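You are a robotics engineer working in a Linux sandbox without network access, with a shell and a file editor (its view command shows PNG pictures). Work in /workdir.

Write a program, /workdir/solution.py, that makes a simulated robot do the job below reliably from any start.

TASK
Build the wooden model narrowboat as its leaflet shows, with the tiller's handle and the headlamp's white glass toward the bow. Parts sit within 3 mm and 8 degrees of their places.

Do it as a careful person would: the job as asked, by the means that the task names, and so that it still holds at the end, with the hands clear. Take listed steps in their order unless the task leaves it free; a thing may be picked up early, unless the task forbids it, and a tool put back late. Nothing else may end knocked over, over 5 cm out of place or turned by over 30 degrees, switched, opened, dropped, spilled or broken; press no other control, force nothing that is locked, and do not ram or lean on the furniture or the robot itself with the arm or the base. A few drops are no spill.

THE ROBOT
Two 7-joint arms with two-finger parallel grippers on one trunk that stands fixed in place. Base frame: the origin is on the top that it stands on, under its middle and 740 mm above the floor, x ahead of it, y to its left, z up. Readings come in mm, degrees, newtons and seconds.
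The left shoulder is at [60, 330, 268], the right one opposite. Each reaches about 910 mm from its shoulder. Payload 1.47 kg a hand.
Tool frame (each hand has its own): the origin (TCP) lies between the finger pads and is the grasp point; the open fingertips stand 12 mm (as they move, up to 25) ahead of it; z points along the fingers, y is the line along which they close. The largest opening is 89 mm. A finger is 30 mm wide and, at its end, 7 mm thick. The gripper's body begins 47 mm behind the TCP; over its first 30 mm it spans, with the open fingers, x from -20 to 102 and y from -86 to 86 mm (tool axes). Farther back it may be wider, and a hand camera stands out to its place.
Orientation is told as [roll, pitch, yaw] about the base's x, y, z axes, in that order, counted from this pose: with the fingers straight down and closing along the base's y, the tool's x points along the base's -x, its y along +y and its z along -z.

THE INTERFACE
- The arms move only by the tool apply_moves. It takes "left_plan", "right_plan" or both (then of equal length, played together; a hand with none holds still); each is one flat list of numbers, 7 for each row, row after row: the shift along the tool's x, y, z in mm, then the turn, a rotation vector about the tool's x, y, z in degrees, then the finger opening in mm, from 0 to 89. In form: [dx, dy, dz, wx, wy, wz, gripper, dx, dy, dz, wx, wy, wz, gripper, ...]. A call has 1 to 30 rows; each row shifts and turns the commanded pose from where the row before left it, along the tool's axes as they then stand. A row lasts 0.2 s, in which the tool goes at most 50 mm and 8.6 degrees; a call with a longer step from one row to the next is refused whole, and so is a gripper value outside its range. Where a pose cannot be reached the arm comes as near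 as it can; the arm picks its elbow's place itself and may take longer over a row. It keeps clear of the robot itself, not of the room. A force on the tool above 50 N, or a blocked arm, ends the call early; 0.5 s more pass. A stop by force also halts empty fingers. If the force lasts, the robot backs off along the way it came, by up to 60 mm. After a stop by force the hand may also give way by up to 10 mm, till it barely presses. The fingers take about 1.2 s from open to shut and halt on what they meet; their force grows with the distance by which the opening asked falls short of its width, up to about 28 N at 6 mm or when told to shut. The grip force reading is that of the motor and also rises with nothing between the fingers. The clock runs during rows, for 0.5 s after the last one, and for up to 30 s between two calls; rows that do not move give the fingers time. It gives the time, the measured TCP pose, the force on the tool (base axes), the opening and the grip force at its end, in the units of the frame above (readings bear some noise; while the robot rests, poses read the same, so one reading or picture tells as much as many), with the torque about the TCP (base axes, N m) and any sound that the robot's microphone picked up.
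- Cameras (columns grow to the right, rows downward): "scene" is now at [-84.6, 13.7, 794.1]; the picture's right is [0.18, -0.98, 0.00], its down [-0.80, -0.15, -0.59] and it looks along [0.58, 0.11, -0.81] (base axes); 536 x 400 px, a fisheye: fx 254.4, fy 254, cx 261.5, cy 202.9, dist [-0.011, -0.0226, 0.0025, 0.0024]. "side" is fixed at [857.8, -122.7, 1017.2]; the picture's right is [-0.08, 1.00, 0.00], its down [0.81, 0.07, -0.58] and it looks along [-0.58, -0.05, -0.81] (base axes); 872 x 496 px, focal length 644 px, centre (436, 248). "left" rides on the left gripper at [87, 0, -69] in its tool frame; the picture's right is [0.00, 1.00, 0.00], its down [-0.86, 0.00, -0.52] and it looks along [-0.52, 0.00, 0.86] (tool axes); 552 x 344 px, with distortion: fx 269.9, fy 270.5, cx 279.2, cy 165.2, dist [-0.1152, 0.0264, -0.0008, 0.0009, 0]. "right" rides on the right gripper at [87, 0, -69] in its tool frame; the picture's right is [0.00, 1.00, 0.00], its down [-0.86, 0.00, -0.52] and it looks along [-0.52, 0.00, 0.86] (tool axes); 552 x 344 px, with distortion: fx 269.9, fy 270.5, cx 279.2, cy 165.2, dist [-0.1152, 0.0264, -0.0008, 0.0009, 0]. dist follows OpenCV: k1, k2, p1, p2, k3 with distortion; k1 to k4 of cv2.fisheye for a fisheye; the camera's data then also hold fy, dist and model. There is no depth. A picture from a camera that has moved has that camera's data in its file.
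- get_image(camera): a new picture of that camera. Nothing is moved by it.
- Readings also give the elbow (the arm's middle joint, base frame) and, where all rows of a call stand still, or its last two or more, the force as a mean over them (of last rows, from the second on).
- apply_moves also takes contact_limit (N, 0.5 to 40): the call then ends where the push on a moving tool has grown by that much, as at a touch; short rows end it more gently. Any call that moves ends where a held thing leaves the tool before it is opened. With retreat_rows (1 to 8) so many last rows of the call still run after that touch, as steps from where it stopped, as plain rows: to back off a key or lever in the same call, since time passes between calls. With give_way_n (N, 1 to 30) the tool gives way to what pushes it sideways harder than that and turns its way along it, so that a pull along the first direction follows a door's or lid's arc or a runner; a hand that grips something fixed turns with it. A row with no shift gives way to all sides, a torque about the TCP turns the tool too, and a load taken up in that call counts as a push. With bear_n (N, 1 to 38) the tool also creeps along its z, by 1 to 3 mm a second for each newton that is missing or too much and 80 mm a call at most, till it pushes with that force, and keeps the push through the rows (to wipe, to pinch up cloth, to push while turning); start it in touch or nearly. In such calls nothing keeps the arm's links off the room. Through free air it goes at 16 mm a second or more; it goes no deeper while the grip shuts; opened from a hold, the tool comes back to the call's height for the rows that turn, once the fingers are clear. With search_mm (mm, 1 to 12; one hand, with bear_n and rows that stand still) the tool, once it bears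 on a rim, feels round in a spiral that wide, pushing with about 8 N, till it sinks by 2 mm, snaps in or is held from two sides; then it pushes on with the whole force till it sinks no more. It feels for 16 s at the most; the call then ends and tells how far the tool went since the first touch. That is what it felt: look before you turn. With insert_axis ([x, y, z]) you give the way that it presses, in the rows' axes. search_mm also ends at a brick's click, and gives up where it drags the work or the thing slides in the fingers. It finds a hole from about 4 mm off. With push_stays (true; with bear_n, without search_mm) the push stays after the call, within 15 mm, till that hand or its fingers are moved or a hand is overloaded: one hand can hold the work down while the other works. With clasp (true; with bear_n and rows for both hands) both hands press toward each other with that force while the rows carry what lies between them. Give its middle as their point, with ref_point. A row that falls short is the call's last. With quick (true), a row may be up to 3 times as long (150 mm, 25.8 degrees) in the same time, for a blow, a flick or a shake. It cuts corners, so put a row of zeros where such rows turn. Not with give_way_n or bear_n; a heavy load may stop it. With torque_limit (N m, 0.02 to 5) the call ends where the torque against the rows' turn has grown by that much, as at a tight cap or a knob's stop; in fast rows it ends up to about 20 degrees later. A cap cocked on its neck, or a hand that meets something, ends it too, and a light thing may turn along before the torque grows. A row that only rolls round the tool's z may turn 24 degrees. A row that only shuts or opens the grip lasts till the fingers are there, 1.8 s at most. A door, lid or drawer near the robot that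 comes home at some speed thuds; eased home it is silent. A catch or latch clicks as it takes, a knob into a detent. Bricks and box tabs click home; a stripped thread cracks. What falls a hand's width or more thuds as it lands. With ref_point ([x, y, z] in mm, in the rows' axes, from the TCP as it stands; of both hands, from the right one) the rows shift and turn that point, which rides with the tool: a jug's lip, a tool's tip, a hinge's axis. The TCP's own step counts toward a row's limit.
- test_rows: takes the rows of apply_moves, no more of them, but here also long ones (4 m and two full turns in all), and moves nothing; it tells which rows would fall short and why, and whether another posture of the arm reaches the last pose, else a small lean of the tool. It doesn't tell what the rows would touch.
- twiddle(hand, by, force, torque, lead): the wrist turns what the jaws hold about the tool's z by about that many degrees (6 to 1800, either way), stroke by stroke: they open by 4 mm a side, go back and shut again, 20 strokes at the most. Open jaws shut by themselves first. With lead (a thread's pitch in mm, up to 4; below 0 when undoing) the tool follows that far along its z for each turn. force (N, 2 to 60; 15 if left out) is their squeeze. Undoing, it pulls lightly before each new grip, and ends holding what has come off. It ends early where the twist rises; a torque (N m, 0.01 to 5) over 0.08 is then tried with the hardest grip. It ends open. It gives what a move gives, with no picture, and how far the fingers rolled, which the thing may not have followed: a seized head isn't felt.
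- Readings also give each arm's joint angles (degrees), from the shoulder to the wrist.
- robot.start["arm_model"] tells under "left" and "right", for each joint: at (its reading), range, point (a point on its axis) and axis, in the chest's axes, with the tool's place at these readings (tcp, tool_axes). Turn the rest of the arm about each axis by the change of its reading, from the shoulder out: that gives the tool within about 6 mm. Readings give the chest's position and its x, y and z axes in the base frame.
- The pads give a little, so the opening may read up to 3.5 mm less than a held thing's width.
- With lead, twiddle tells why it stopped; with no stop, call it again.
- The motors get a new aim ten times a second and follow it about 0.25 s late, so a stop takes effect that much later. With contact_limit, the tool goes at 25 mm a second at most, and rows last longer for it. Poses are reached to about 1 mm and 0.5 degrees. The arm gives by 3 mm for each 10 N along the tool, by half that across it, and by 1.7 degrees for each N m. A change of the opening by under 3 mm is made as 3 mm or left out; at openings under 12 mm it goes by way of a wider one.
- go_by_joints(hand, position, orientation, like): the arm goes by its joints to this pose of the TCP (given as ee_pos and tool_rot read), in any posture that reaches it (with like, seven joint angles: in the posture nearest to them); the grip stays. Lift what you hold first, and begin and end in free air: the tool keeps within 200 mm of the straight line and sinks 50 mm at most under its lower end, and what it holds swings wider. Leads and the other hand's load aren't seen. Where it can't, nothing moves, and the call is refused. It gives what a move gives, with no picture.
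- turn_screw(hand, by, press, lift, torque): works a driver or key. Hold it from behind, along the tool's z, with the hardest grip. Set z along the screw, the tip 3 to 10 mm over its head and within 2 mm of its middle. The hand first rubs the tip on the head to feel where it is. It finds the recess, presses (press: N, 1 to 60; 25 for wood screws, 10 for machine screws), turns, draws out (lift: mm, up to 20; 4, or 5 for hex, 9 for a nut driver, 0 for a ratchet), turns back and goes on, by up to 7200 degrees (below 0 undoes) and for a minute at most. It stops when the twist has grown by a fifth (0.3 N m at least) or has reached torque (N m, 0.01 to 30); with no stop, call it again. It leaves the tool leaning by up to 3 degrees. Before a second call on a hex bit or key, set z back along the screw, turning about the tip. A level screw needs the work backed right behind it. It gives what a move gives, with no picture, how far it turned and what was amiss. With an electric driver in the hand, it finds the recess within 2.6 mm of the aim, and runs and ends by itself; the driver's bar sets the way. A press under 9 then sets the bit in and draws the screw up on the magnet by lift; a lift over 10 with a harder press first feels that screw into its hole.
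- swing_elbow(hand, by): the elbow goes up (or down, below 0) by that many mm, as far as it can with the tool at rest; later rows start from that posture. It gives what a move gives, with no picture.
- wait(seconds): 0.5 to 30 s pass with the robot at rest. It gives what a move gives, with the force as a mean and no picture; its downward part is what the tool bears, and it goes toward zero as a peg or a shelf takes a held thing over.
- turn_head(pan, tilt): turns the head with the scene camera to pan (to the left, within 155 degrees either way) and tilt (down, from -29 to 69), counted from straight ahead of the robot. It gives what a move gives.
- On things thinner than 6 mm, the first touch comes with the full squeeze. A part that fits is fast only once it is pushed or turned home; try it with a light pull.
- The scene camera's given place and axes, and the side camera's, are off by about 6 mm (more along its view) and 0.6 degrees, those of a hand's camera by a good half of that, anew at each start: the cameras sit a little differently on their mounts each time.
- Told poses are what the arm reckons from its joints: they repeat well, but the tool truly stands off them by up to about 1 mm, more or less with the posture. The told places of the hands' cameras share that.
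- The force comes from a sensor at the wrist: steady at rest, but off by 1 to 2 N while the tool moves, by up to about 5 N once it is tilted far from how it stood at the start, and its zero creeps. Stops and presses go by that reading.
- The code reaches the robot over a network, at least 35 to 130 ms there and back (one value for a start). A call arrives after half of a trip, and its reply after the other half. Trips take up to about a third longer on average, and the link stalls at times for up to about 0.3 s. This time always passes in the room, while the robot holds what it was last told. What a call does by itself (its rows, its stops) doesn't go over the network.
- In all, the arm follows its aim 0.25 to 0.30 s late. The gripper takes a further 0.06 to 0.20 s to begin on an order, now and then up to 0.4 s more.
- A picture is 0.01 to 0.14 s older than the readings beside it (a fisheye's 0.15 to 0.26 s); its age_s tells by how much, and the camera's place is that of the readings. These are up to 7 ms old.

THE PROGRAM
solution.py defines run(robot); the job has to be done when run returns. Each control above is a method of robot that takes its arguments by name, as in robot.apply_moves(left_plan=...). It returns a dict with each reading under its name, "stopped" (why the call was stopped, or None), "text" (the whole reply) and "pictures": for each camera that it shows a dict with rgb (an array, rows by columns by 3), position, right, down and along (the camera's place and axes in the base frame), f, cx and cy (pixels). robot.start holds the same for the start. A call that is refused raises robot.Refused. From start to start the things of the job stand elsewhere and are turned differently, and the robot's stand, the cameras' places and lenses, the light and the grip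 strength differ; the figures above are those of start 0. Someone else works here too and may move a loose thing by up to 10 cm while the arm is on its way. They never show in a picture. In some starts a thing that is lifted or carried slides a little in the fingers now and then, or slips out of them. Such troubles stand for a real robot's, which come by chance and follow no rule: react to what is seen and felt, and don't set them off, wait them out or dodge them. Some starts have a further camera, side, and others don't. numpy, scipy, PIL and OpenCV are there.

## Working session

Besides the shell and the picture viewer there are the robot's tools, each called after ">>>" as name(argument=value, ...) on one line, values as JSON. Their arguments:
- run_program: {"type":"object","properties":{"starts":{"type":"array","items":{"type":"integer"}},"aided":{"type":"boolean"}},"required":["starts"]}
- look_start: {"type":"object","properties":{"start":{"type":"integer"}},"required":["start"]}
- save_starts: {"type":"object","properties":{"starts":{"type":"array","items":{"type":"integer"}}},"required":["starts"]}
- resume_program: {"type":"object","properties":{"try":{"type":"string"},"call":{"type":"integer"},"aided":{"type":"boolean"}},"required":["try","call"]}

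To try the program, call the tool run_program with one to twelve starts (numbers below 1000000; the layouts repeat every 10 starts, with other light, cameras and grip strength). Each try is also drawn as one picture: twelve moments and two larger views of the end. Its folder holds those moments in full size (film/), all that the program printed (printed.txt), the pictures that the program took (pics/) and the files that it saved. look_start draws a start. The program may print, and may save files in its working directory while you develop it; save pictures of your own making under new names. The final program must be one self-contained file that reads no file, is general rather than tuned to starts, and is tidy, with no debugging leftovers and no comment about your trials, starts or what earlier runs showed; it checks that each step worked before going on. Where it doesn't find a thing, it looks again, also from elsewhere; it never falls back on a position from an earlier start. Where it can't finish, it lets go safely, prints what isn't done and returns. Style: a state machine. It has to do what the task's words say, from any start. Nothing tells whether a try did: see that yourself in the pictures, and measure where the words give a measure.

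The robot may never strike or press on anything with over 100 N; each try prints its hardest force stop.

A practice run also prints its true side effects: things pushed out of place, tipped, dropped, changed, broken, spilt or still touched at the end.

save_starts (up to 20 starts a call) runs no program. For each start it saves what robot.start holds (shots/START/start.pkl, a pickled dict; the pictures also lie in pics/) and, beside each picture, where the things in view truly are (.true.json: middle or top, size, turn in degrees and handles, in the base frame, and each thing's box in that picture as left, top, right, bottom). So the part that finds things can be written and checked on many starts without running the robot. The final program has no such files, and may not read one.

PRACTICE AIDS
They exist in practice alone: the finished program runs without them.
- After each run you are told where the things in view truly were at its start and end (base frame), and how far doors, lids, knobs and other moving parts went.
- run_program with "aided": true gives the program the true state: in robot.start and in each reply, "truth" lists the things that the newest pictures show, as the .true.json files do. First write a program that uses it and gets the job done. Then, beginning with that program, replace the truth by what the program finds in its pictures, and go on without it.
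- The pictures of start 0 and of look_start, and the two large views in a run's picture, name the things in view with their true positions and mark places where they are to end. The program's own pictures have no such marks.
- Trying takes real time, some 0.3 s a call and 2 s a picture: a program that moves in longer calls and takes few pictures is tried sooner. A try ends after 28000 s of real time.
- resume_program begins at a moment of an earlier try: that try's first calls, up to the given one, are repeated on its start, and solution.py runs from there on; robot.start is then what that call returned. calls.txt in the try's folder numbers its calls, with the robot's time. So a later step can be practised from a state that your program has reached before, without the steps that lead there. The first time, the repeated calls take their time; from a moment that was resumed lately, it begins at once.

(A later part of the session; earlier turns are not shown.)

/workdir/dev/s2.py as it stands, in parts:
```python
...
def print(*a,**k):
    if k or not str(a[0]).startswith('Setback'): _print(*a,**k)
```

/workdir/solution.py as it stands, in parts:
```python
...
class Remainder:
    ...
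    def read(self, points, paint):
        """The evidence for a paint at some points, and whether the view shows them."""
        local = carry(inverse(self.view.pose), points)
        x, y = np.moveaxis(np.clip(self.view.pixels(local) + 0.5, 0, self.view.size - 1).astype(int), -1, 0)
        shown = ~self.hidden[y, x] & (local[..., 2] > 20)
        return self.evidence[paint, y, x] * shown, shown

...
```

```bash
cd /workdir; sed -n 480,1050p solution.py
```

```text
    return [solid for kind, x, z in (STEPS[step] for step in steps)
            for solid in moved(kind.shape.solids, frame((x, 0, z)))]


# ---------------------------------------------------------------- seeing

# For each paint, and last for the table: mean and spread of brightness, redness and blueness (see View._tints).
TINTS = np.array([
    [(-0.45, 0.66, 0.14), (0.32, 0.17, 0.11)], [(-0.73, -0.55, -0.09), (0.30, 0.19, 0.10)],
    [(-0.75, -0.42, 0.65), (0.38, 0.14, 0.14)], [(-0.10, 0.46, -0.25), (0.32, 0.10, 0.20)],
    [(-0.08, 0.12, -0.55), (0.30, 0.10, 0.20)], [(-0.30, 0.11, -0.56), (0.38, 0.10, 0.22)],
    [(-1.40, -0.06, 0.16), (0.42, 0.07, 0.10)], [(0.22, -0.11, 0.14), (0.20, 0.04, 0.05)],
    [(-0.10, -0.15, 0.23), (0.20, 0.03, 0.04)], [(-0.82, 0.01, 0.18), (0.24, 0.05, 0.06)],
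    [(-0.05, 0.01, -0.02), (0.30, 0.05, 0.08)], [(0.03, -0.10, 0.18), (0.25, 0.04, 0.05)],
    [(-0.08, 0.01, -0.01), (0.26, 0.04, 0.055)]], "f4")
TYPICAL_TABLE = np.array([5.2, 0.2, -0.33], "f4")


def paint_evidence(tints):
    """For each paint and for the table, how much each pixel looks like it: from -1 to 1."""
    distances = np.array([np.sqrt(cv2.transform(np.square((tints - mean) / spread), np.ones((1, 3))))
                          for mean, spread in TINTS])
    rival = np.minimum(distances[TABLE], 3.2)
    evidence = np.clip((rival - distances) / 1.5, -1, 1)
    evidence[TABLE] = np.clip(3 - distances[TABLE], -1, 1)
    return evidence.astype("f2")


class Camera:
    """A hand's camera: how it truly sits on its mount, and how the bare table looks to it."""

    def __init__(self, picture, tool):
        self.place = inverse(tool) @ told_pose(picture)
        self.offset = np.eye(4)
        self.table_tints = []  # as seen from high up


def told_pose(picture):
    axes = np.array([picture["right"], picture["down"], picture["along"]]).T
    return frame(picture["position"], Rotation.from_matrix(axes).as_matrix())


class View:
    """One picture, with what stood in front of the camera as it was taken."""

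    def __init__(self, picture, camera, opening):
        self.camera, self.told = camera, told_pose(picture)
        self.tool = self.told @ inverse(camera.place)
        self.fingers = moved(finger_solids(round(opening)), self.tool)
        self.focal = np.array([picture["f"], picture["fy"]], "f4")
        self.middle, self.dist = np.array([picture["cx"], picture["cy"]], "f4"), np.array(picture["dist"], "f4")
        self.colours = cv2.GaussianBlur(picture["rgb"].astype("f4"), (0, 0), 0.6)
        self.size = np.array(self.colours.shape[1::-1])
        self.grid = np.mgrid[0:self.size[0]:2, 0:self.size[1]:2].T + 0.5  # the middles of blocks of four pixels
        self.evidence = paint_evidence(self._tints())

    @property
    def pose(self):
        return self.told @ self.camera.offset

    def _tints(self):
        """Each pixel's brightness, redness and blueness, counted from the table's."""
        tints = np.log(self.colours + 12) @ np.array([[0.5, 1, 0], [0.4, -1, -1], [0.1, 0, 1]], "f4")
        pixels = self.grid[::3, ::3].reshape(-1, 2).astype(int)
        x, y, _ = self.on_level(pixels, 0).T
        ground = tints[pixels[:, 1], pixels[:, 0]][(x > 0) & (x < 390) & (abs(y) < 480)]
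        known = self.camera.table_tints
        table = np.median(known, axis=0) if known else TYPICAL_TABLE
        for spread in [(0.45, 0.05, 0.06)] if known else [(0.7, 0.15, 0.15), (0.5, 0.1, 0.1), (0.5, 0.07, 0.07)]:
            bare = (abs(ground - table) < spread).all(1)
            if bare.sum() > 300:
                table = np.median(ground[bare], axis=0)
        if bare.sum() > 300 and self.pose[2, 3] > 300:
            known.append(table)
        return tints - table

    def pixels(self, points):
        """Where points, given in the camera's frame, show in the picture."""
        depth = np.maximum(points[..., 2], 1)
        x, y = points[..., 0] / depth, points[..., 1] / depth
        k1, k2, p1, p2, k3 = self.dist
        r = np.minimum(x * x + y * y, 4)
        gain = 1 + r * (k1 + r * (k2 + r * k3))
        return np.stack([x * gain + 2 * p1 * x * y + p2 * (r + 2 * x * x),
                         y * gain + p1 * (r + 2 * y * y) + 2 * p2 * x * y], -1) * self.focal + self.middle

    def rays(self, pixels):
        """The directions of pixels in the base frame."""
        plain = (np.reshape(pixels, (-1, 1, 2)).astype(float) - self.middle) / self.focal
        plain = cv2.undistortPointsIter(plain, np.eye(3), self.dist, None, None, (cv2.TERM_CRITERIA_COUNT, 12, 0))
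        return unit(np.c_[plain[:, 0], np.ones(len(plain))]) @ self.pose[:3, :3].T

    def on_level(self, pixels, height):
        eye, rays = self.pose[:3, 3], self.rays(pixels)
        return eye + rays * ((height - eye[2]) / np.minimum(rays[:, 2:], -1e-6))

    def inside(self, pixels, margin=0):
        return ((pixels >= margin) & (pixels <= self.size - 1 - margin)).all(-1)

    def shows(self, points, screens=(), margin=5):
        """Which of some points are in the picture and not hidden."""
        eye = self.pose[:3, 3]
        local = carry(inverse(self.pose), points)
        depth = cast([*self.fingers, *screens], eye, unit(points - eye))[0]
        return self.inside(self.pixels(local), margin) & (local[:, 2] > 20) & (
            depth > np.linalg.norm(local, axis=1) - 2)

    def sample(self, image, pixels):
        pixels = pixels.astype("f4")
        return cv2.remap(image, pixels[..., 0], pixels[..., 1], cv2.INTER_CUBIC, borderMode=cv2.BORDER_REPLICATE)

    def paint_at(self, pixels, paints):
        """From -1 to 1, how much pixels look like those paints."""
        spots = np.clip(np.rint(pixels), 0, self.size - 1).astype(int)
        return self.evidence[paints, spots[..., 1], spots[..., 0]].astype(float)


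def outline(view, shape, pose, screens, margin):
    """The shape's edge points that the view should show: index, pixel, normal there, paints on both sides."""
    seen = inverse(view.pose) @ pose
    eye = inverse(seen)[:3, 3]
    a, b = (((eye - shape.edge) * face).sum(1) > 0 for face in (shape.face_a, shape.face_b))
    points = carry(seen, shape.edge)
    pixels = view.pixels(points)
    sharp = (shape.face_a * shape.face_b).sum(1) < 0.8
    index = np.flatnonzero(((a != b) | (a & b & sharp)) & view.inside(pixels, margin + 2) & (points[:, 2] > 20))
    if not len(index):
        return index, np.zeros((0, 2)), np.zeros((0, 2)), np.zeros((2, 0), int)
    pixels, distance = pixels[index], np.linalg.norm(points[index], axis=1)
    along = view.pixels(points[index] + 0.1 * shape.tangent[index] @ seen[:3, :3].T) - pixels
    normals = unit(along[:, ::-1] * [1, -1])

    def beside(steps):
        return view.rays(np.vstack([pixels + step * normals for step in steps]))

    depth, paint, facing = (np.array(np.split(part, 2)) for part in
                            cast(shape.solids, eye, beside((-0.3, 0.3)) @ pose[:3, :3]))
    hidden = cast([*view.fingers, *screens], view.pose[:3, 3], beside((-margin, 0, margin)))[0].reshape(3, -1)
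    good = (abs(depth.min(0) - distance - 0.75) < 2.25) & (hidden[1] > distance - 1.5)
    good &= hidden.min(0) > distance - 3 - 2 * margin * distance / view.focal[0]
    good &= (paint[0] != paint[1]) | ((facing[0] * facing[1]).sum(1) < 0.5)
    return index[good], pixels[good], normals[good], paint[:, good]


def find_edges(view, pixels, normals, paints, reach):
    """How far along each normal the likeliest edge lies, and how clear it is."""
    steps = np.arange(-reach - 1, reach + 1.01, 0.5)
    spots = pixels[:, None] + steps[:, None] * normals[:, None]
    colours = view.sample(view.colours, spots)
    slope = np.linalg.norm(colours[:, 2:] - colours[:, :-2], axis=2)
    before, here, after = slope[:, :-2], slope[:, 1:-1], slope[:, 2:]
    steps, spots = steps[2:-2], spots[:, 2:-2]
    merit = np.where((here > before) & (here >= after), np.sqrt(here), 0) * np.exp(-0.5 * (steps / reach) ** 2)
    for side, paint in zip((-2, 2), paints):
        likeness = view.paint_at(spots + side * normals[:, None], paint[:, None])
        merit *= np.where(paint[:, None] < 0, 1, 1.6 + likeness)
    best = np.arange(len(merit)), merit.argmax(1)
    bend = np.minimum(before[best] - 2 * here[best] + after[best], -1e-6)
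    shift = steps[best[1]] + np.clip(0.25 * (before[best] - after[best]) / bend, -0.5, 0.5)
    return shift, np.where(merit[best] > 0, np.clip((here[best] - 3) / 9, 0, 1), 0)


def stiffness(shifts, turns, axes=np.eye(3)):
    """How firmly a pose is believed, from its spreads along and about some axes."""
    both = np.kron(np.eye(2), axes)
    return both @ np.diag(np.r_[np.broadcast_to(shifts, 3), np.broadcast_to(turns, 3)] ** -2.0) @ both.T


def depth_belief(view, point, spread):
    """The belief that a point keeps its distance from a camera, which one picture tells poorly."""
    sight = unit(point - view.pose[:3, 3])
    return block_diag(np.outer(sight, sight) / spread ** 2, np.zeros((3, 3)))


def edge_equations(view, shape, pose, screens, reach):
    """How the found edges' misses change with the thing's pose and with the camera's, the misses, their weights."""
    index, pixels, normals, paints = outline(view, shape, pose, screens, max(reach, 2.5))
    if len(index) < 6:
        return np.zeros((0, 12)), np.zeros(0), np.zeros(0)
    shift, clear = find_edges(view, pixels, normals, paints, reach)
    points = carry(pose, shape.edge[index])
    local = carry(inverse(view.pose), points)
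    pull = np.array([((view.pixels(local + 0.01 * axis) - pixels) * normals).sum(1) for axis in np.eye(3)]).T / 0.01
    outer = pull @ view.pose[:3, :3].T
    rates = np.c_[outer, np.radians(np.cross(points - carry(pose, shape.centre), outer)),
                  -pull, -np.radians(np.cross(local, pull))]
    return rates, shift, clear * np.where((paints[0] == paints[1]), 0.4, 1)


@dataclasses.dataclass
class Fit:
    pose: np.ndarray
    support: float  # the share of the outline that lies on edges
    points: int


def refine(shape, pose, views, belief, screens=(), reaches=(4, 2.5, 1.5, 1.5), calibrate=False, start=None):
    """Fits a shape's outline to the pictures, held to `pose` by the 6x6 `belief`.

    With `calibrate`, the views' camera is fitted on its mount as well.
    """
    camera, believed = views[0].camera, pose
    pose = pose if start is None else start
    free = 12 if calibrate else 6
    prior = block_diag(belief, stiffness(4, 0.7))[:free, :free]
    for reach in reaches:
        parts = [edge_equations(view, shape, pose, screens, reach) for view in views]
        rates, misses, clear = (np.concatenate(column) for column in zip(*parts))
        share = np.concatenate([np.full(len(part[1]), min(1, 60 / (part[2].sum() + 1))) for part in parts])
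        drift = np.r_[carry(pose, shape.centre) - carry(believed, shape.centre), rotvec_of(pose @ inverse(believed)),
                      camera.offset[:3, 3], rotvec_of(camera.offset)][:free]
        rates, step, scale = rates[:, :free], np.zeros(free), reach / 4
        for softness in (3, 2, 1.3, 1, 1, 1):
            weights = share * clear / (scale ** 2 + ((misses - rates @ step) / softness) ** 2)
            firmness = rates.T @ (rates * weights[:, None]) + prior
            step = np.linalg.solve(firmness, rates.T @ (weights * misses) - prior @ drift)
        pose = nudge(pose, step[:6], shape.centre)
        if calibrate:
            camera.offset = camera.offset @ frame(step[6:9]) @ turn(step[9:])
    on_edge = (clear > 0.1) & (abs(misses - rates @ step) < 0.8)
    return Fit(pose, on_edge.sum() / max(len(misses), 1), len(misses))


# ---------------------------------------------------------------- finding things

FIELD = np.array([(-80, -700), (680, 700)])  # corners of the area in which things are sought
CERTAIN = 0.66  # a merit that needs no second look
PLAIN = 0.78  # a merit that overrules what was believed to lie in the same place
LEAFLET_MARGIN = Solid(*(box((x - 1, x + 1), (-210, 210), (z, z + 1), GREY).low for x, z in ((-1, 0), (10, 24))), GREY)
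COLOURS = (RED, GREEN, BLUE, ORANGE, YELLOW, BRASS)
# For each paint of the large things, the paints that cannot be mistaken for it.
STANDING_OUT = {RED: (CREAM, GREEN, BLUE), GREEN: (CREAM, RED, BLUE), BLUE: (CREAM, RED, GREEN), PINE: (),
                CREAM: (*COLOURS, BLACK), BLACK: (*COLOURS, CREAM), GREY: COLOURS, WALNUT: COLOURS, WHITE: ()}


class Thing:
    """One thing of a kind, where it is believed to be."""

    def __init__(self, kind, pose, merit=0.0):
        if kind is RING and pose[2, 2] < 0:
            pose = nudge(pose, np.r_[0, 0, 0, 180 * pose[:3, 0]], kind.shape.centre)
        if kind.folds == ROUND:
            up = pose[2, :3]
            pose = pose @ turn(Z * np.degrees(np.arctan2(up[1], up[0])))
        self.kind, self.pose, self.merit = kind, pose, merit
        self.solids = moved(kind.shape.solids, pose)
        self.centre = carry(pose, kind.shape.centre)
        self.bounds = box(*zip(kind.shape.corners.min(0), kind.shape.corners.max(0)), GREY).moved(pose)

    def share_inside(self, other):
        """How much of its surface, pegs aside, lies well within another thing."""
        skin = self.kind.shape.skin[self.kind.shape.skin[:, 2] > 0]
        return (other.kind.shape.clearance(carry(inverse(other.pose) @ self.pose, skin)) < -1).mean()

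    def overlaps(self, other):
        return (max(self.share_inside(other), other.share_inside(self)) > 0.15
                or np.linalg.norm(self.centre - other.centre) < 9)


def off_rest(kind, pose):
    """The turn that sets a part square on the side that it comes nearest to resting on."""
    ups = np.array([carry(spin, rest[2, :3]) for rest in kind.rests for spin in kind.turns]) @ pose[:3, :3].T
    return rotvec_of(swing(ups[ups[:, 2].argmax()], Z))


def rested(kind, pose):
    """The pose, set square on the side that it nearly rests on and on the table that it nearly touches."""
    if np.linalg.norm(off_rest(kind, pose)) < 7:
        pose = nudge(pose, np.r_[0, 0, 0, off_rest(kind, pose)], kind.shape.centre)
    grounded = kind.grounded(pose)
    return grounded if pose[2, 3] - grounded[2, 3] < 2.5 else pose


def solids_of(things):
    """The solids of the things that can hide a part; none is sought behind the leaflet."""
    return [solid for thing in things if thing.kind is not LEAFLET for solid in thing.solids]


def cover(view, outlines):
    """The pixels within the convex outlines of some sets of points, and just round them."""
    mask, seen = np.zeros(view.size[::-1], np.uint8), inverse(view.pose)
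    for points in outlines:
        local = carry(seen, points)
        if (local[:, 2] > 20).sum() > 2:
            pixels = np.clip(view.pixels(local[local[:, 2] > 20]), -2000, 2000)
            cv2.fillConvexPoly(mask, cv2.convexHull(np.rint(pixels).astype(np.int32)), 1)
    return cv2.dilate(mask, np.ones((5, 5))) > 0


class Remainder:
    """What a view shows besides the fingers and the things that are known."""
< truncated lines 292-329 >
...re = stats[1:, 4] * scale ** 2 / (shape.skin_area * np.isin(shape.skin_paint, kind.keys).sum() / 3)
        within = ((spots[:, :2] > FIELD[0]) & (spots[:, :2] < FIELD[1])).all(1)
        short = stats[1:, 2:4].max(1) * scale < 4 * shape.radius
        for k in np.flatnonzero(within & short & (share > 0.12) & (share < 5)):
            patch = (labels == k + 1).astype(np.uint8)
            around = cv2.dilate(patch, np.ones((15, 15))) > cv2.dilate(patch, np.ones((7, 7)))
            ground = (self.ground[around & ~self.hidden].sum() + 1) / ((around & ~self.hidden).sum() + 2)
            yield min(share[k], 1 / share[k]) * (ground ** 3 if kind.small else 1), middles[k + 1], spots[k]

    def read(self, points, paint):
        """The evidence for a paint at some points, and whether the view shows them."""
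        local = carry(inverse(self.view.pose), points)
        x, y = np.moveaxis(np.clip(self.view.pixels(local) + 0.5, 0, self.view.size - 1).astype(int), -1, 0)
        shown = ~self.hidden[y, x] & (local[..., 2] > 20)
        return self.evidence[paint, y, x] * shown, shown

    def denies(self, kind, spot):
        """Whether the view shows that place plainly, and none of the kind's paints there."""
        points = spot + np.mgrid[-8:9:4, -8:9:4, 0:1].reshape(3, -1).T
        return self.read(points, TABLE)[0].min() > -0.9 and all(
            shown.all() and evidence.max() < 0.3 for evidence, shown in (self.read(points, key) for key in kind.keys))

    def score(self, shape, rotations, places, step):
        """How well the paints of every so many points of a shape match in each of many poses."""
        view, seen = self.view, inverse(self.view.pose)
        rotations = (seen[:3, :3] @ rotations).transpose(0, 2, 1)
        points = shape.skin[::step] @ rotations + carry(seen, places)[:, None]
        facing = -(shape.skin_normal[::step] @ (rotations @ unit(points.mean(1))[:, :, None]))[..., 0]
        spots = np.clip(view.pixels(points.astype("f4")) + 0.5, 0, view.size - 1).astype(int)
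        return (np.maximum(facing, 0) * self.evidence[shape.skin_paint[::step], spots[..., 1], spots[..., 0]]).sum(1)


def rough_poses(kind, remainders, starts, tumbled):
    """The best poses near some starting ones, sought by sliding and turning them: on their level, or any way."""
    shape, random = kind.shape, np.random.default_rng(0)
    headings = np.arange(0, 360 / (2 if kind.folds == 2 else 1), 30)
    turned = [(k, nudge(start, np.r_[0, 0, 0, Z * heading], shape.centre)) for k, start in enumerate(starts)
              for heading in (headings[:1] if kind.folds == ROUND and abs(start[2, 2]) > 0.99 else headings)]
    origins, poses = map(np.array, zip(*turned))
    rotations, centres = poses[:, :3, :3], poses[:, :3, :3] @ shape.centre + poses[:, :3, 3]
    brood, step = 16 if kind.small and not tumbled else 32, len(shape.skin) // 110 + 1
    stride = min(shape.radius, 80) / 3 if tumbled else shape.radius / 3
    spread = np.array([stride, stride, 0.6 * stride * tumbled, 14 * tumbled, 14 * tumbled, 14])
    for size in np.geomspace(1, 0.08, 12 if tumbled else 7):
        steps = random.normal(0, size, (len(centres), brood, 6)) * spread
        steps *= random.uniform(0.3 - 0.3 * tumbled, 1.3, steps.shape) * (np.arange(brood) > 0)[:, None]
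        spins = Rotation.from_rotvec(steps[..., 3:].reshape(-1, 3), degrees=True).as_matrix().reshape(-1, brood, 3, 3)
        tried, middles = spins @ rotations[:, None], centres[:, None] + steps[..., :3]
        middles[..., 2] = np.maximum(middles[..., 2], (tried[..., 2, :] @ (shape.centre - shape.corners).T).max(-1))
        places = (middles - tried @ shape.centre).reshape(-1, 3)
        scores = sum(part.score(shape, tried.reshape(-1, 3, 3), places, step if size > 0.3 else 1)
                     for part in remainders).reshape(-1, brood)
        rows = np.argsort(-scores.max(1))
        leaders = np.sort(np.unique(origins[rows], return_index=True)[1])
        rows = np.r_[rows[leaders], np.delete(rows, leaders)][:max(16, int(0.75 * len(rows)))]
        best = rows, scores[rows].argmax(1)
        origins, rotations, centres, scores = origins[rows], tried[best], middles[best], scores[best]
    kept = []
    for origin, rotation, centre, score in zip(origins, rotations, centres, scores):
        pose = frame(centre - rotation @ shape.centre, rotation)
        if score > max(0, 0.65 * scores[0]) and all(
                (origin != k and not tumbled) or difference(kind, pose, other)[1] > 24 for k, other in kept):
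            kept.append((origin, pose))
    return [pose for _, pose in kept[:len(starts) + (4 if kind.small else 1)]]


def difference(kind, a, b):
    """Distance and angle between two poses of a kind, as far as they can be told apart."""
    apart = gap_between(a, b, kind.shape.centre)[0]
    if kind.folds == ROUND:
        angle = angle_between(a[:3, 2], b[:3, 2])
        return apart, min(angle, 180 - angle) if kind is RING else angle
    return apart, min(gap_between(a @ spin, b)[1] for spin in kind.turns)


def holes_amiss(shape, pose, views, screens):
    """The share of a shape's telling spots in plain view that lack their hole or have one too many."""
    cross, wrong = np.array([X, Y, -X, -Y]), []
    for view, (point, normal, hole) in itertools.product(views, shape.spots):
        points = carry(pose, point + np.vstack([0 * X, 1.8 * cross, 7.5 * cross]))
        if unit(view.pose[:3, 3] - points[0]) @ pose[:3, :3] @ normal > 0.4 and view.shows(points, screens).all():
            light = view.sample(view.colours, view.pixels(carry(inverse(view.pose), points))[None])[0].max(1)
            wrong.append((light[:5].min() < 0.7 * np.median(light[5:])) != hole)
    return np.mean(wrong or [0])


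def merit_of(shape, pose, views, screens):
    """From 0 to 1, how well the pictures bear a pose out: by its edges, paints and holes, and what lies round it."""
    edges, spill, paints = [], [], []
    for view in views:
        index, pixels, normals, sides = outline(view, shape, pose, screens, 2.5)
        if len(index) < 6:
            continue
        shift, clear = find_edges(view, pixels, normals, sides, 2)
        telling = (sides[0] != sides[1]) & (sides != PINE).all(0)
        edges += list(((clear > 0.1) * np.exp(-0.5 * (shift / 0.9) ** 2))[telling])
        outside = pixels + np.where(sides[0] < 0, -4, 4)[:, None] * normals
        spill += list(view.paint_at(outside, sides.max(0))[telling & (sides.min(0) < 0)] > 0.5)
        skin = carry(pose, shape.skin)
        facing = (unit(view.pose[:3, 3] - skin) * (shape.skin_normal @ pose[:3, :3].T)).sum(1) > 0.3
        bare = facing & (shape.skin_paint != PINE) & view.shows(skin, screens, 2)
        paints += list(view.paint_at(view.pixels(carry(inverse(view.pose), skin[bare])), shape.skin_paint[bare]))
    if min(len(edges), len(spill), len(paints)) < 10:
        return 0.0
    return (np.mean(edges) * (1 - 0.7 * np.mean(spill)) * np.clip(0.5 + 0.6 * np.mean(paints), 0, 1)
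            * (1 - 0.5 * holes_amiss(shape, pose, views, screens)))


def seeing(views, kind, pose, most=3):
    """The views that show most of a thing, nearest first."""
    points = carry(pose, kind.shape.skin[::len(kind.shape.skin) // 24])
    shares = [view.shows(points).mean() for view in views]
    ranks = [np.linalg.norm(view.pose[:3, 3] - points.mean(0)) / (share + 0.01) for view, share in zip(views, shares)]
    return [views[k] for k in np.argsort(ranks) if shares[k] > (0.4 if kind.small else 0.2)][:most]


def unsteadiness(kind, pose, screens):
    """From 0 to 1, how far a small part that has nothing to lean on is from resting on what is under it."""
    points, centre = carry(pose, kind.shape.edge), carry(pose, kind.shape.centre)
    level = max(0, centre[2] - cast(screens, centre, -Z[None])[0][0])
    if clearance(screens, points[points[:, 2] > min(level + 4, centre[2])], 5, -np.inf).min() < 2.5:
        return 0
    return np.clip(max(np.linalg.norm(off_rest(kind, pose)) / 7, (points[:, 2].min() - level) / 3) - 0.8, 0, 1)


def sharpen(kind, pose, views, screens, tumbled=False):
    """The thing near a rough pose, fitted to its edges."""
    lift, tilt = (5, 8) if tumbled else (1.5, 6) if kind.small else (0.25, 0.4)
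    belief = stiffness((8, 8, lift), (tilt, tilt, 12 if kind.small else 5))
    pose = refine(kind.shape, pose, views, belief, screens, (8, 5, 3, 2, 1.5)).pose
    pose = min([pose] + [pose @ flip for flip in kind.flips],
               key=lambda pose: holes_amiss(kind.shape, pose, views, screens))
    if carry(pose, kind.shape.corners)[:, 2].min() < -6:
        return Thing(kind, pose)
    doubt = 0.18 * unsteadiness(kind, pose, screens) if kind.small else 0
    things = [Thing(kind, pose, merit_of(kind.shape, pose, views, screens) * (1 - doubt))]
    if doubt:
        pose = nudge(pose, np.r_[0, 0, 0, off_rest(kind, pose)], kind.shape.centre)
        pose = refine(kind.shape, pose, views, stiffness((4, 4, 2), (1, 1, 6)), screens).pose
        doubt = 0.18 * unsteadiness(kind, pose, screens)
        things.append(Thing(kind, pose, merit_of(kind.shape, pose, views, screens) * (1 - doubt)))
    return max(things, key=lambda thing: thing.merit)


def sightings(kind, remainders):
    """Each patch of a kind's paints once, the likeliest first: how likely, its view, its pixel and its place."""
    patches = [(fit * 0.3 ** sum(kind.small and other.denies(kind, spot) for other in remainders if other is not part),
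                part.view, pixel, spot) for part in remainders for fit, pixel, spot in part.patches(kind)]
    kept = []
    for fit, view, pixel, spot in sorted(patches, key=lambda patch: -patch[0]):
        if fit > 0.08 and all(np.linalg.norm(spot - other) > kind.shape.radius + 6 for *_, other in kept):
            kept.append((fit, view, pixel, spot))
    return kept


def explain(kind, view, pixel, remainders, screens, tumbled):
    """The thing of that kind that best explains the patch at a pixel, or None."""
    eye, ray = view.pose[:3, 3], view.rays(pixel)[0]
    rests = kind.rests + ([frame(Z * kind.perch)] if kind.perch else [])
    depth, _, normal = cast(screens, eye, ray[None])
    level = (eye + depth[0] * ray)[2] if normal[0, 2] > 0.9 else 0
    if tumbled:
        downs = [down for down in itertools.product((-1, 0, 1), repeat=3) if 0 < np.abs(down).sum() < 3
                 and (kind.folds == 1 or down[1] >= 0) and (kind.folds != ROUND or down[0] == 0)]
        rests = [kind.lying(down, level) for down in downs]
    elif level:
        rests += [raised(rest, level) for rest in [*kind.rests, np.eye(4)]]
    centres = [carry(rest, kind.shape.centre) for rest in rests]
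    starts = [frame(view.on_level(pixel, centre[2])[0] - centre) @ rest for rest, centre in zip(rests, centres)]
    views = [part.view for part in remainders]
    near = views if tumbled else [view] + seeing(views, kind, starts[0])

    def best(poses):
        return max((sharpen(kind, pose, seeing(views, kind, pose) or [view], screens, tumbled) for pose in poses),
                   key=lambda thing: thing.merit, default=None)

    thing = best(rough_poses(kind, [part for part in remainders if part.view in near], starts, tumbled)[:10])
    other = thing and best(thing.pose @ spin for spin in kind.lookalikes)
    return other if other and other.merit > thing.merit else thing


def discover(kinds, views, known, near=None, tumbled=False):
    """The things of some kinds that the views show besides those known; each patch goes to the kind it fits best.

    They are sought lying on one of their sides or, if `tumbled`, leaning any way.
    """
    remainders, screens, offers = [Remainder(view, known) for view in views], solids_of(known), []
    for kind in kinds:
        places = [place for place in sightings(kind, remainders)
                  if near is None or np.linalg.norm((place[3] - near)[:2]) < 20 + kind.shape.radius + 30 * tumbled]
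        for _, view, pixel, _ in places[:4]:
            thing = explain(kind, view, pixel, remainders, screens, tumbled)
            if thing and thing.merit > 0.3:
                offers.append(thing)
                if thing.merit > CERTAIN and not kind.small:
                    break
    found = []
    for thing in sorted(offers, key=lambda offer: -offer.merit):
        wanted = sum(other.kind is thing.kind for other in found) < thing.kind.count
        standing = [other for other in known if thing.merit < PLAIN or other.kind in FIXTURES]
        if wanted and not any(thing.overlaps(other) for other in found + standing):
            found.append(thing)
    return found


def identify(kinds, views, known, spot):
    """The thing of one of some kinds that close views show at a place, however it lies; or None."""
    found = discover(kinds, views, known, spot)[:1]
    merit = max([thing.merit for thing in found] + [0.4])
    if merit < 0.85 and (len(kinds) <= 2 or (found and merit < CERTAIN)):
        leaning = discover(kinds if len(kinds) <= 2 else [found[0].kind], views, known, spot, tumbled=True)
        found = [thing for thing in leaning if thing.merit > merit + 0.05] + found
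    return next((thing for thing in found if thing.merit > 0.4), None)


def find_fixture(kind, views, known, cell=6):
    """A large thing that stands level, found by matching its top against maps of the whole field; or None."""
    shape, remainders = kind.sought, [Remainder(view, known) for view in views]
    grid = np.moveaxis(np.mgrid[FIELD[0, 0]:FIELD[1, 0]:cell, FIELD[0, 1]:FIELD[1, 1]:cell, 0:1], 0, -1)[:, :, 0]
    upward = shape.skin_normal[:, 2] > 0.3
    layers = np.c_[shape.skin_paint, np.rint(shape.skin[:, 2] / 8) * 8].astype(int)
    rim, headings, (rows, columns) = int(shape.radius / cell) + 12, np.arange(0, 360, 4), grid.shape[:2]
    scores = np.zeros((len(headings), rows, columns), "f4")
    for paint, height in np.unique(layers[upward], axis=0):
        points = shape.skin[upward & (layers == (paint, height)).all(1)]
        evidence, shown = np.sum([part.read(grid + Z * height, paint) for part in remainders], axis=0)
        chart = np.pad(evidence / (shown + 0.3), rim).astype("f4")
        for score, heading in zip(scores, headings):
            for i, j in np.rint(carry(turn(Z * heading), points)[:, :2] / cell).astype(int) + rim:
                score += chart[i:i + rows, j:j + columns]
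    things = []
    for _ in range(3):
        k, row, column = np.unravel_index(scores.argmax(), scores.shape)
        pose = flat(*grid[row, column, :2], headings[k])
        things.append(sharpen(kind, pose, seeing(views, kind, pose) or views, solids_of(known)))
        alike = (headings - headings[k] + 20) % 360 <= 40
        scores[alike, max(row - 4, 0):row + 5, max(column - 4, 0):column + 5] = -np.inf
    best = max(things, key=lambda thing: thing.merit)
    return best if best.merit > 0.3 else None


# ---------------------------------------------------------------- the robot's body
```

```bash
cd /workdir; n=$(grep -n "def _leg" solution.py | cut -d: -f1); m=$(grep -n -- "-- the job" solution.py | cut -d: -f1); grep -n "^# ------" solution.py; sed -n "$((n+7)),$((n+460))p" solution.py
```

```text
18:# ---------------------------------------------------------------- geometry
239:# ---------------------------------------------------------------- the kit
484:# ---------------------------------------------------------------- seeing
703:# ---------------------------------------------------------------- finding things
1049:# ---------------------------------------------------------------- the robot's body
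1203:# ---------------------------------------------------------------- motion
1540:# ---------------------------------------------------------------- the bench
1844:# ---------------------------------------------------------------- planning how to move a part
2262:# ---------------------------------------------------------------- the job

    def _hurry(self, route, wariness):
        for end in route:
            count = int((abs(end - self.joints) / LONGEST_LEG).max() * (1 + wariness / 12)) + 1
            for step in np.linspace(self.joints, end, count + 1)[1:]:
                self._leg(self.chain.forward(step)[0][0], step)

    def _glide(self, steps):
        """Goes through close-set postures, a row for each. Rows leave the elbow free, so it is set right at times."""
        for some in np.array_split(steps, len(steps) // 8 + 1):
            poses = self.chain.forward(some)[0]
            moves = [inverse(a) @ b for a, b in zip([self.aim, *poses], poses)]
            stopped = self._follow([[*move[:3, 3], *rotvec_of(move), self.grip] for move in moves], poses[-1])
            if stopped and stopped != FELL_SHORT:
                raise Trouble(f"the {self.hand} arm was stopped on its way: {stopped}")
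            if abs(self.joints - some[-1]).max() > 6 or gap_between(poses[-1], self.pose)[0] > 3:
                self._leg(poses[-1], some[-1])

    def travel(self, goal, posture, solids):
        """Goes to `goal`, in about that posture; with a load, slowly and low. Returns whether there was a way."""
        posture = self.chain.solve(goal, posture, rounds=8)[0][0]
        for wariness in (0, 12):
            router = Router(self, self.joints, posture, solids, self.outline, wariness)
            route = router.route()
            if route is None:
                return False
            with contextlib.suppress(self.robot.Refused):
                if len(self.load):
                    self._glide(router.draped(route)[1:])
                else:
                    self._hurry(route, wariness)
                return gap_between(goal, self.pose)[0] < 5
        return False

    def go(self, goal, solids):
        """Goes to a pose in the free, in any good posture."""
        return any(self.travel(goal, posture, solids) for _, posture in self.postures([goal], solids)[:3])


class Router:
    """Finds postures that lead an arm clear of everything to a goal, by growing a tree of ways from each end."""

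    SWEEP = np.array([1, 1, 0.7, 0.8, 0.5, 0.5, 0.3])  # how much each joint moves the hand
    SPREAD = np.array([25, 20, 15, 20, 30, 20, 40])

    def __init__(self, arm, start, goal, solids, outline, wariness=0):
        self.arm, self.ends = arm, np.array([start, goal])
        self.margins = functools.partial(arm.margins, solids=solids, outline=outline)
        self.at_ends = self.margins(self.ends)
        self.wanted = np.array([14.0 + wariness, 22, CRUISE])

    def advance(self, a, b):
        """The free postures on the straight way from a toward b, and whether they reach it."""
        steps = np.linspace(a, b, int((abs(b - a) * self.SWEEP).sum() / 3) + 2)
        away = abs(steps[:, None] - self.ends).max(2, keepdims=True)
        need = np.minimum((self.at_ends - 1.5 + away * (0.25, 0.4, 0.8)).min(1), self.wanted)
        for first in range(0, len(steps), 12):
            blocked = (self.margins(steps[first:first + 12]) < need[first:first + 12]).any(1)
            if blocked.any():
                return steps[:first + blocked.argmax()], False
        return steps, True

    def free(self, a, b):
        return self.advance(a, b)[1]

    def grow(self, tree, target):
        """Extends a tree toward a posture. Returns the new way, or None, and whether it gets there."""
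        way = min(tree, key=lambda way: (abs(way[-1] - target) * self.SWEEP).sum())
        steps, reached = self.advance(way[-1], target)
        if not reached and len(steps) < 4:
            return None, False
        tree.append(way + [steps[-1 if reached else -2]])
        return tree[-1], reached

    def shortened(self, way):
        kept, at = [], 0
        while at < len(way) - 1:
            at = next(k for k in range(len(way) - 1, at, -1) if k == at + 1 or self.free(way[at], way[k]))
            kept.append(way[at])
        return kept

    def spaced(self, way):
        """Postures along a way, one for each row of a slow move."""
        fine = np.vstack([np.linspace(a, b, int(abs(b - a).max()) + 2) for a, b in zip(way, way[1:])])
        tools = self.arm.chain.forward(fine)[0]
        turns = Rotation.from_matrix(tools[:, :3, :3])
        rows = np.max([np.linalg.norm(np.diff(tools[:, :3, 3], axis=0), axis=1) / CARRYING_PACE,
                       np.degrees((turns[:-1].inv() * turns[1:]).magnitude()) / 6,
                       abs(np.diff(fine, axis=0)).max(1) / 6], axis=0)
        marks = np.r_[0, np.cumsum(rows)]
        even = np.linspace(0, marks[-1], int(marks[-1]) + 2)
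        return np.transpose([np.interp(even, marks, column) for column in fine.T])

    def draped(self, route):
        """The route in close-set postures, each let down as far as is safe."""
        chain, steps = self.arm.chain, self.spaced([self.ends[0], *route])
        tools, lowered, count = chain.forward(steps)[0], steps.copy(), np.arange(len(steps))
        depths, sinking = np.zeros(len(steps)), count[1:-1]
        while len(sinking):
            depths[sinking] += 10
            lowered[sinking], good = chain.solve(raised(tools[sinking], -depths[sinking]), lowered[sinking], rounds=4)
            good &= (self.margins(lowered[sinking]) > self.wanted).all(1)
            depths[sinking[~good]] -= 10
            sinking = sinking[good]
        depths = (depths + CARRYING_PACE * abs(count[:, None] - count)).min(1)
        return self.spaced(chain.solve(raised(tools, -depths), steps, rounds=10)[0])

    def route(self, attempts=1500):
        """The postures to pass through, the goal last; or None."""
        chain, random, (start, goal) = self.arm.chain, self.arm.random, self.ends
        if self.free(start, goal):
            return [goal]
        trees, tools = ([[start]], [[goal]]), chain.forward(self.ends)[0]
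        for height in (40, 80, 130, 200):
            for tree, posture, good in zip(trees, *chain.solve(raised(tools, height), self.ends, rounds=10)):
                if good and self.free(tree[-1][-1], posture):
                    tree.append(tree[-1] + [posture])
            if self.free(trees[0][-1][-1], trees[1][-1][-1]):
                return self.shortened(trees[0][-1] + trees[1][-1][::-1])
        for attempt in range(attempts):
            side = attempt % 2
            via = start + (goal - start) * random.random() + random.normal(0, self.SPREAD * min(1 + attempt / 80, 3))
            via = np.clip(via, chain.limits[:, 0] + 8, chain.limits[:, 1] - 8)
            if chain.forward(via)[0][0, 2, 3] < tools[:, 2, 3].max() + 120 + 2 * attempt:
                way = self.grow(trees[side], via)[0]
                rest, joined = self.grow(trees[1 - side], way[-1]) if way else (None, False)
                if joined:
                    return self.shortened((way + rest[-2::-1])[::1 - 2 * side])
        return None


def camera_pose(target, distance, bearing, elevation):
    """The tool pose from which its camera looks down at `target`, seen just clear of the fingers."""
    tool = turn(Z * bearing) @ tool_pose((0, 0, 0), (0, elevation - 53.0, 0))
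    sight = carry(turn(Z * bearing) @ turn(Y * elevation), X)
    return frame(target - distance * sight - carry(tool, CAMERA_PLACE)) @ tool


# ---------------------------------------------------------------- the bench

WALLS = [box((-900, -520), (-1400, 1400), (0, 1500), GREY)] + [  # nothing is known about the room beyond these
    box((-900, 1400), (side * 930, side * 1400), (0, 1500), GREY) for side in (-1, 1)]
# Places to look at from high up, on a hand's own side: x, y, the bearings to try, and the elevation.
SURVEYS = (((410, 130, (0, -30), 70), (430, 400, (0, 30, -30), 73),
            (120, 480, (180, 150, -150, 120, -120), 65), (130, 130, (180, 150, -150), 70)),
           ((470, 250, (40, 70, 10), 65), (500, 0, (-20, 0), 60), (300, 560, (90, 60, 120), 70),
            (40, 460, (-150, 180, -120), 60), (60, 170, (150, 180, 120), 55), (270, 0, (-90, -60, -120), 80)))
# Views of the hull that tell how a camera sits: place along the hull, distance, bearing, elevation.
CALIBRATION = ((-130, 190, 0, 80), (-130, 170, -90, 50), (130, 190, 0, 45), (130, 170, 90, 60), (0, 260, 180, 65),
               (130, 210, 50, 75), (-130, 210, -50, 68), (0, 240, 90, 72), (0, 240, -90, 72))


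class Bench:
    """The arms, what is known to be on the table, and the looking that keeps this knowledge fresh."""

    def __init__(self, robot):
        self.robot, readings = robot, dict(robot.start)
        self.arms = [Arm(robot, hand, readings) for hand in HANDS]
        self.cameras = {arm: Camera(robot.start["pictures"][arm.hand], arm.pose) for arm in self.arms}
        for arm, mate in zip(self.arms, self.arms[::-1]):
            arm.mate = mate
        self.active = self.arms[0]
        self.fixtures = {}
        self.loose, self.built, self.holders = [], [], []
        self.seated = set()  # the steps that are done
        self.span = -330, 330  # how far to each side the table is known to reach
        self.calibrated = set()

    # -- what is where

    @property
    def hull(self):
        return self.fixtures[HULL]

    def things(self, without=None):
        return [thing for thing in [*self.fixtures.values(), *self.built, *self.loose] if thing is not without]

    def missing(self):
        known = [thing.kind for thing in self.things()]
        return [kind for kind in PARTS if known.count(kind) < kind.count]

    def seat(self, step):
        _, x, z = STEPS[step]
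        return self.hull.pose @ frame((x, 0, z))

    def in_seat(self, step, pose, leniency=1.0):
        kind = STEPS[step][0]
        apart, askew = difference(kind, pose, self.seat(step))
        return apart < 2.8 * leniency and askew < (15 if kind is VENT else 8) * leniency  # a dome tells little of tilt

    def place_boat(self, pose):
        self.fixtures[HULL] = Thing(HULL, pose)
        self.built = [Thing(STEPS[step][0], self.seat(step)) for step in sorted(self.seated)]

    def background(self):
        """Solids that stand for the leaflet and for the other people's things behind it."""
        if LEAFLET not in self.fixtures:
            return [box((385, 900), (-420, 420), (0, 275), GREY), box((600, 1200), (-450, 450), (0, 600), GREY)]
        foot, wide = self.fixtures[LEAFLET].pose, (-214, 214)
        return moved([Solid(slab((-4, 200), wide, 0), slab((148, 200), wide, 268), GREY),
                      box((200, 700), (-330, 330), (0, 600), GREY), box((145, 700), (-900, 900), (0, 50), GREY)], foot)

    def obstacles(self, without=None):
        """Coarse solids for planning the arms' ways."""
        solids = [thing.bounds for thing in self.things(without) if thing.kind is not LEAFLET]
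        return solids + self.holders + self.background() + WALLS

    def surroundings(self, without=None):
        """Fine solids for planning where the fingers go."""
        return solids_of(self.things(without)) + self.holders + self.background() + TRUNK

    # -- taking turns

    @contextlib.contextmanager
    def planning(self):
        """Within this, each arm plans as if its mate were out of the way."""
        for arm in self.arms:
            arm.taken_as_parked = True
        try:
            yield
        finally:
            for arm in self.arms:
                arm.taken_as_parked = False

    def park(self, arm):
        if gap_between(arm.pose, arm.park_pose)[0] > 10:
            solids = self.obstacles()
            if not (arm.travel(arm.park_pose, PARK_JOINTS, solids) or arm.go(arm.park_pose, solids)):
                raise Trouble(f"the {arm.hand} arm found no way to its resting place")

    def use(self, arm):
        self.park(arm.mate)
        self.active = arm

    # -- looking

    def snap(self, arm):
        arm.rest()
        picture = self.robot.get_image(camera=arm.hand)["pictures"][arm.hand]
        return View(picture, self.cameras[arm], arm.opening)

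    def standpoints(self, arm, target, distance, bearings, elevation):
        """The ways in which an arm can look at a place: cost, bearing, pose and posture of each."""
        solids, found = self.obstacles(), []
        screens = TRUNK + (self.background() if LEAFLET in self.fixtures else [])
        with self.planning():
            for bearing in bearings:
                pose = camera_pose(np.array(target, float), distance, bearing, elevation)
                eye = carry(pose, CAMERA_PLACE)
                if cast(screens, eye, unit(target - eye)[None])[0][0] < distance - 25:
                    continue
                postures = arm.postures([pose], solids, WIDEST)
                if postures and (arm.margins(postures[0][1], solids, hand_outline(WIDEST)) > (6, 16, CRUISE + 6)).all():
                    found.append((postures[0][0], bearing, pose, postures[0][1]))
        return sorted(found, key=lambda standpoint: standpoint[0])

    def view_from(self, arm, pose, posture):
        """The view from a standpoint with the fingers wide open, or None if there is no way to it."""
        self.use(arm)
        if not arm.travel(pose, posture, self.obstacles()):
            return None
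        if arm.grip < WIDEST:
            arm.set_grip(WIDEST)
        return self.snap(arm)

    def look(self, arm, target, distance, bearings, elevation):
        """A list with one view of a place from the best of some bearings, or an empty one."""
        for _, _, pose, posture in self.standpoints(arm, target, distance, bearings, elevation):
            if view := self.view_from(arm, pose, posture):
                return [view]
        return []

    def circle(self, target, distance, count, first=0):
        """Yields views of a place from well different sides, with the arm that gets round it best."""
        def spread(standpoint, taken):
            apart = min((abs((standpoint[1] - other[1] + 180) % 360 - 180) for other in taken), default=110)
            return min(apart, 110) - 0.4 * standpoint[0]

        tours = []
        for arm in self.arms:
            standpoints = []
            for farther, elevation in (0, 56), (0, 72), (40, 45), (40, 60), (85, 42), (40, 85), (85, 60), (85, 85):
                if len({bearing for cost, bearing, _, _ in standpoints if cost < 90}) < 2 * count:
                    found = self.standpoints(arm, target, distance + farther, range(first, first + 360, 30), elevation)
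                    standpoints += [(cost + farther / 2, *rest) for cost, *rest in found]
            taken, worth = [], 25.0 * (arm is self.active)
            while standpoints and len(taken) < count + 2:
                best = max(range(len(standpoints)), key=lambda k: spread(standpoints[k], taken))
                worth += max(spread(standpoints[best], taken), 5) * (len(taken) < count)
                taken.append(standpoints.pop(best))
            tours.append((worth * bool(taken), arm, sorted(taken[:count], key=lambda s: s[3][6]) + taken[count:]))
        for _, arm, tour in sorted(tours, key=lambda tour: -tour[0]):
            left = count
            for _, _, pose, posture in tour:
                if left and (view := self.view_from(arm, pose, posture)):
                    left -= 1
                    yield view
            if left < count:
                return

    def survey(self, arm, number):
        """Views of an arm's side of the table; each number of survey looks from other places."""
        views = []
        for x, y, bearings, elevation in SURVEYS[number % 2]:
            x, y, veer = np.array([x, y, 0]) + arm.random.uniform(-50, 50, 3) * (number > 1)
            views += self.look(arm, np.array([x, arm.side * y, 0]), 430, arm.side * np.add(bearings, veer), elevation)
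        return views

    def find_fixtures(self, kinds, views):
        for kind in kinds:
            thing = self.fixtures.get(kind) or find_fixture(kind, views, self.things())
            if thing:
                self.fixtures[kind] = thing

    def track_boat(self, views, level, screens=(), reaches=(7, 4.5, 3, 2, 1.5, 1.5)):
        """Fits the boat to some views, by what carries the seats on that level. False if they show it gone."""
        steps = [step for step in self.seated if not STEPS[step][0].small and (
            level < ROOF_TOP or STEPS[step][0] is ROOF)]
        guide = Shape(seated_solids(steps) + hull_solids() * (level < ROOF_TOP), 3, 10)
        screens = [*screens, *solids_of(thing for thing in self.built if thing.kind.small)]
        pose = self.hull.pose
        fit = refine(guide, flat(*pose[:2, 3], yaw_of(pose)), views,
                     stiffness((2, 2, 0.7), (0.2, 0.2, 0.6)), screens, reaches, start=pose)
        if fit.support > 0.45:
            self.place_boat(fit.pose)
        return fit.support > 0.45 or fit.points < 25

    def find_boat(self, views):
        """Finds the boat anew, with what is built on it. Returns whether much of its outline bears that out."""
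        boat = Kind("boat", Shape(HULL.shape.solids + seated_solids(self.seated), 4, 3000), ())
        thing = find_fixture(boat, views, [thing for thing in self.fixtures.values() if thing.kind is not HULL])
        if thing is None:
            return False
        fits = [refine(boat.shape, pose, views, stiffness((8, 8, 0.3), (0.1, 0.1, 2)), (), (11, 7, 4.5, 3, 2, 1.5))
                for pose in flat(*thing.pose[:2, 3], yaw_of(thing.pose)) @ QUARTERS[::2]]
        fit = max(fits, key=lambda fit: fit.support)
        if fit.support < 0.55 or fit.points < 400:
            return False
        self.place_boat(fit.pose)
        return True

    def calibrate(self, arm):
        """Finds how a hand's camera sits on its mount, from several views of the hull."""
        views = []
        for x, distance, bearing, elevation in CALIBRATION:
            if len(views) < 5:
                bearings = arm.side * bearing + np.array([0, 25, -25])
                views += self.look(arm, carry(self.hull.pose, (x, 0, DECK)), distance, bearings, elevation)
        if len(views) < 3:
            raise Trouble(f"the {arm.hand} camera got too few views of the hull")
        camera, fits = self.cameras[arm], []
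        for spin in QUARTERS[::2]:  # from afar, bow and stern can be mistaken
            level = flat(*self.hull.pose[:2, 3], yaw_of(self.hull.pose)) @ spin
            fit = refine(HULL.shape, level, views, stiffness((8, 8, 0.3), (0.1, 0.1, 2)),
                         reaches=(14, 11, 9, 7, 5, 3, 2, 1.5, 1.5), calibrate=True)
            fits.append((fit, camera.offset))
            camera.offset = np.eye(4)
        fit, offset = max(fits, key=lambda pair: pair[0].support)
        if fit.support < 0.55:
            del self.fixtures[HULL]
            raise Trouble(f"the {arm.hand} camera's views of the hull do not agree")
        camera.offset = offset
        self.place_boat(fit.pose)
        self.calibrated.add(arm)

    def examine(self, thing, views, level=None):
        """The pose of a thing near where it is believed, or None. With a level, the boat is fitted there as well."""
        shape, screens = thing.kind.shape, solids_of(self.things(thing))
        if not views:
            return None
        if level is not None:
            self.track_boat(views, level, thing.solids)
        belief = stiffness(1.5, 3) + depth_belief(views[0], thing.centre, 0.3) * (len(views) == 1)
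        guesses = [thing.pose] + [thing.pose @ spin for spin in thing.kind.lookalikes if len(views) > 2]
        poses = [refine(shape, guess, views, belief, screens, (6, 4, 2.5, 1.5, 1.5)).pose for guess in guesses]
        merit, pose = max(((merit_of(shape, pose, views, screens) - 0.05 * (pose is not poses[0]), pose)
                           for pose in poses), key=lambda pair: pair[0])
        return pose if merit > 0.4 else None

    def astray(self):
        """Looks along the boat. Returns the steps whose fitting is not seen in its seat, each with that fitting."""
        doubtful = [step for step in sorted(self.seated) if STEPS[step][0].small]
        for x, distance, first in ((-105, 230, 0), (90, 230, 0), (-105, 190, 15), (90, 190, 15)):
            near = [step for step in doubtful if (STEPS[step][1] < 0) == (x < 0)]
            views = list(self.circle(carry(self.hull.pose, (x, 0, ROOF_LEVEL)), distance, 3, first)) if near else []
            if views and self.track_boat(views, DECK):
                for step, thing in zip(sorted(self.seated), self.built):
                    pose = self.examine(thing, seeing(views, thing.kind, thing.pose)) if step in near else None
                    if pose is not None and self.in_seat(step, pose, 1.25):
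                        doubtful.remove(step)
        return [(step, thing) for step, thing in zip(sorted(self.seated), self.built) if step in doubtful]

    def note(self, thing):
        """Takes a part as lying loose; where the roof is first seen, its rest is under it."""
        self.loose = [other for other in self.loose if not thing.overlaps(other)] + [thing]
        self.span = min(self.span[0], thing.centre[1]), max(self.span[1], thing.centre[1])
        if thing.kind is ROOF and not self.holders:
            self.holders = moved(roof_rest_solids(), flat(*thing.centre[:2], yaw_of(thing.pose)))

    def confirm(self, views, spot):
        """Corrects or drops the records of the large parts near a place: a falling part may have hit them."""
        for thing in list(self.loose):
            if not thing.kind.small and np.linalg.norm(thing.centre - spot) < thing.kind.shape.radius + 100:
                pose = self.examine(thing, seeing(views, thing.kind, thing.pose))
                self.loose.remove(thing)
                self.loose += [] if pose is None else [Thing(thing.kind, pose)]

    def inspect(self, spot, likely):
        """Looks closely at a place and notes the missing part that lies there, if one does."""
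        kinds, views = [kind for kind in self.missing() if kind.small] if likely.small else [likely], []
        for view in self.circle(spot, 175 if likely.small else 170 + likely.shape.radius / 2, 3):
            views.append(view)
            remainder = Remainder(view, self.things())
            if len(views) == 1 and likely.small and all(remainder.denies(kind, spot) for kind in kinds):
                return
        thing = identify(kinds, views, self.things(), spot) if views else None
        if thing:
            self.note(thing)

    def take_stock(self, views, visits=14):
        """Notes the missing parts that some views from afar show, going close to each small or doubtful one."""
        self.find_fixtures(FIXTURES, views)
        guesses, visited = [], []
        for thing in discover([kind for kind in self.missing() if not kind.small], views, self.things()):
            if thing.merit > CERTAIN and abs(thing.pose[2, :3]).max() > 0.995:
                self.note(thing)
            else:
                guesses.append((2 + thing.merit, thing.centre, thing.kind))
        while len(visited) < visits and self.missing():
            remainders, here = [Remainder(view, self.things()) for view in views], self.active.pose[:3, 3]
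            spots = guesses + [(fit - (kind in (CHIMNEY, ROOF)) - (spot[0] > 570), spot, kind)
                               for kind in self.missing() for fit, _, _, spot in sightings(kind, remainders)]
            spots = [(fit - np.linalg.norm(spot - here) / 1500, spot, kind) for fit, spot, kind in spots
                     if kind in self.missing() and all(
                         np.linalg.norm(spot - other) > max(25, kind.shape.radius / 2) for other, sought in visited
                         if sought is kind or (sought.small and kind.small))]
            if not spots:
                break
            visited.append(max(spots, key=lambda spot: spot[0])[1:])
            self.inspect(*visited[-1])


# ---------------------------------------------------------------- planning how to move a part

PAD_SETBACK = 1.4  # the pads end this far behind the fingertips
STAND_OFF, LIFT, HOVER = 55.0, 45.0, 14.0
REGRASP = 15.0  # the cost of taking a part once more


@dataclasses.dataclass(eq=False)
class Hold:
    """A way to hold a part."""
    flaw: float
    pinch: Pinch  # None for shifting it with shut fingers
```

```bash
cd /workdir; python - <<'EOF'
import ast,re,collections
src=open('solution.py').read(); t=ast.parse(src)
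words=collections.Counter(re.findall(r'[A-Za-z_]\w*',src))
defs=[n.name for n in ast.walk(t) if isinstance(n,(ast.FunctionDef,ast.ClassDef))]+[x.id for n in t.body if isinstance(n,ast.Assign) for g in n.targets for x in ast.walk(g) if isinstance(x,ast.Name)]
print([d for d in defs if words[d]<2 and not d.startswith('__') and words[d.upper()]==0])
for f in ast.walk(t):
    if isinstance(f,ast.FunctionDef):
        st={x.id for x in ast.walk(f) if isinstance(x,ast.Name) and isinstance(x.ctx,ast.Store)}|{a.arg for a in f.args.args}
        ld={x.id for x in ast.walk(f) if isinstance(x,ast.Name) and isinstance(x.ctx,ast.Load)}
        u=st-ld-{'_','self'}
        if u: print(f.name,u)
import solution
EOF
cp solution.py dev/final_v4.py; rm -rf dev/src_v4; cp -r src dev/src_v4; md5sum solution.py
```

```text
[]
find_fixture {'score'}
fc1c1f484b6ed4ebb087858a5a2cf578  solution.py
```

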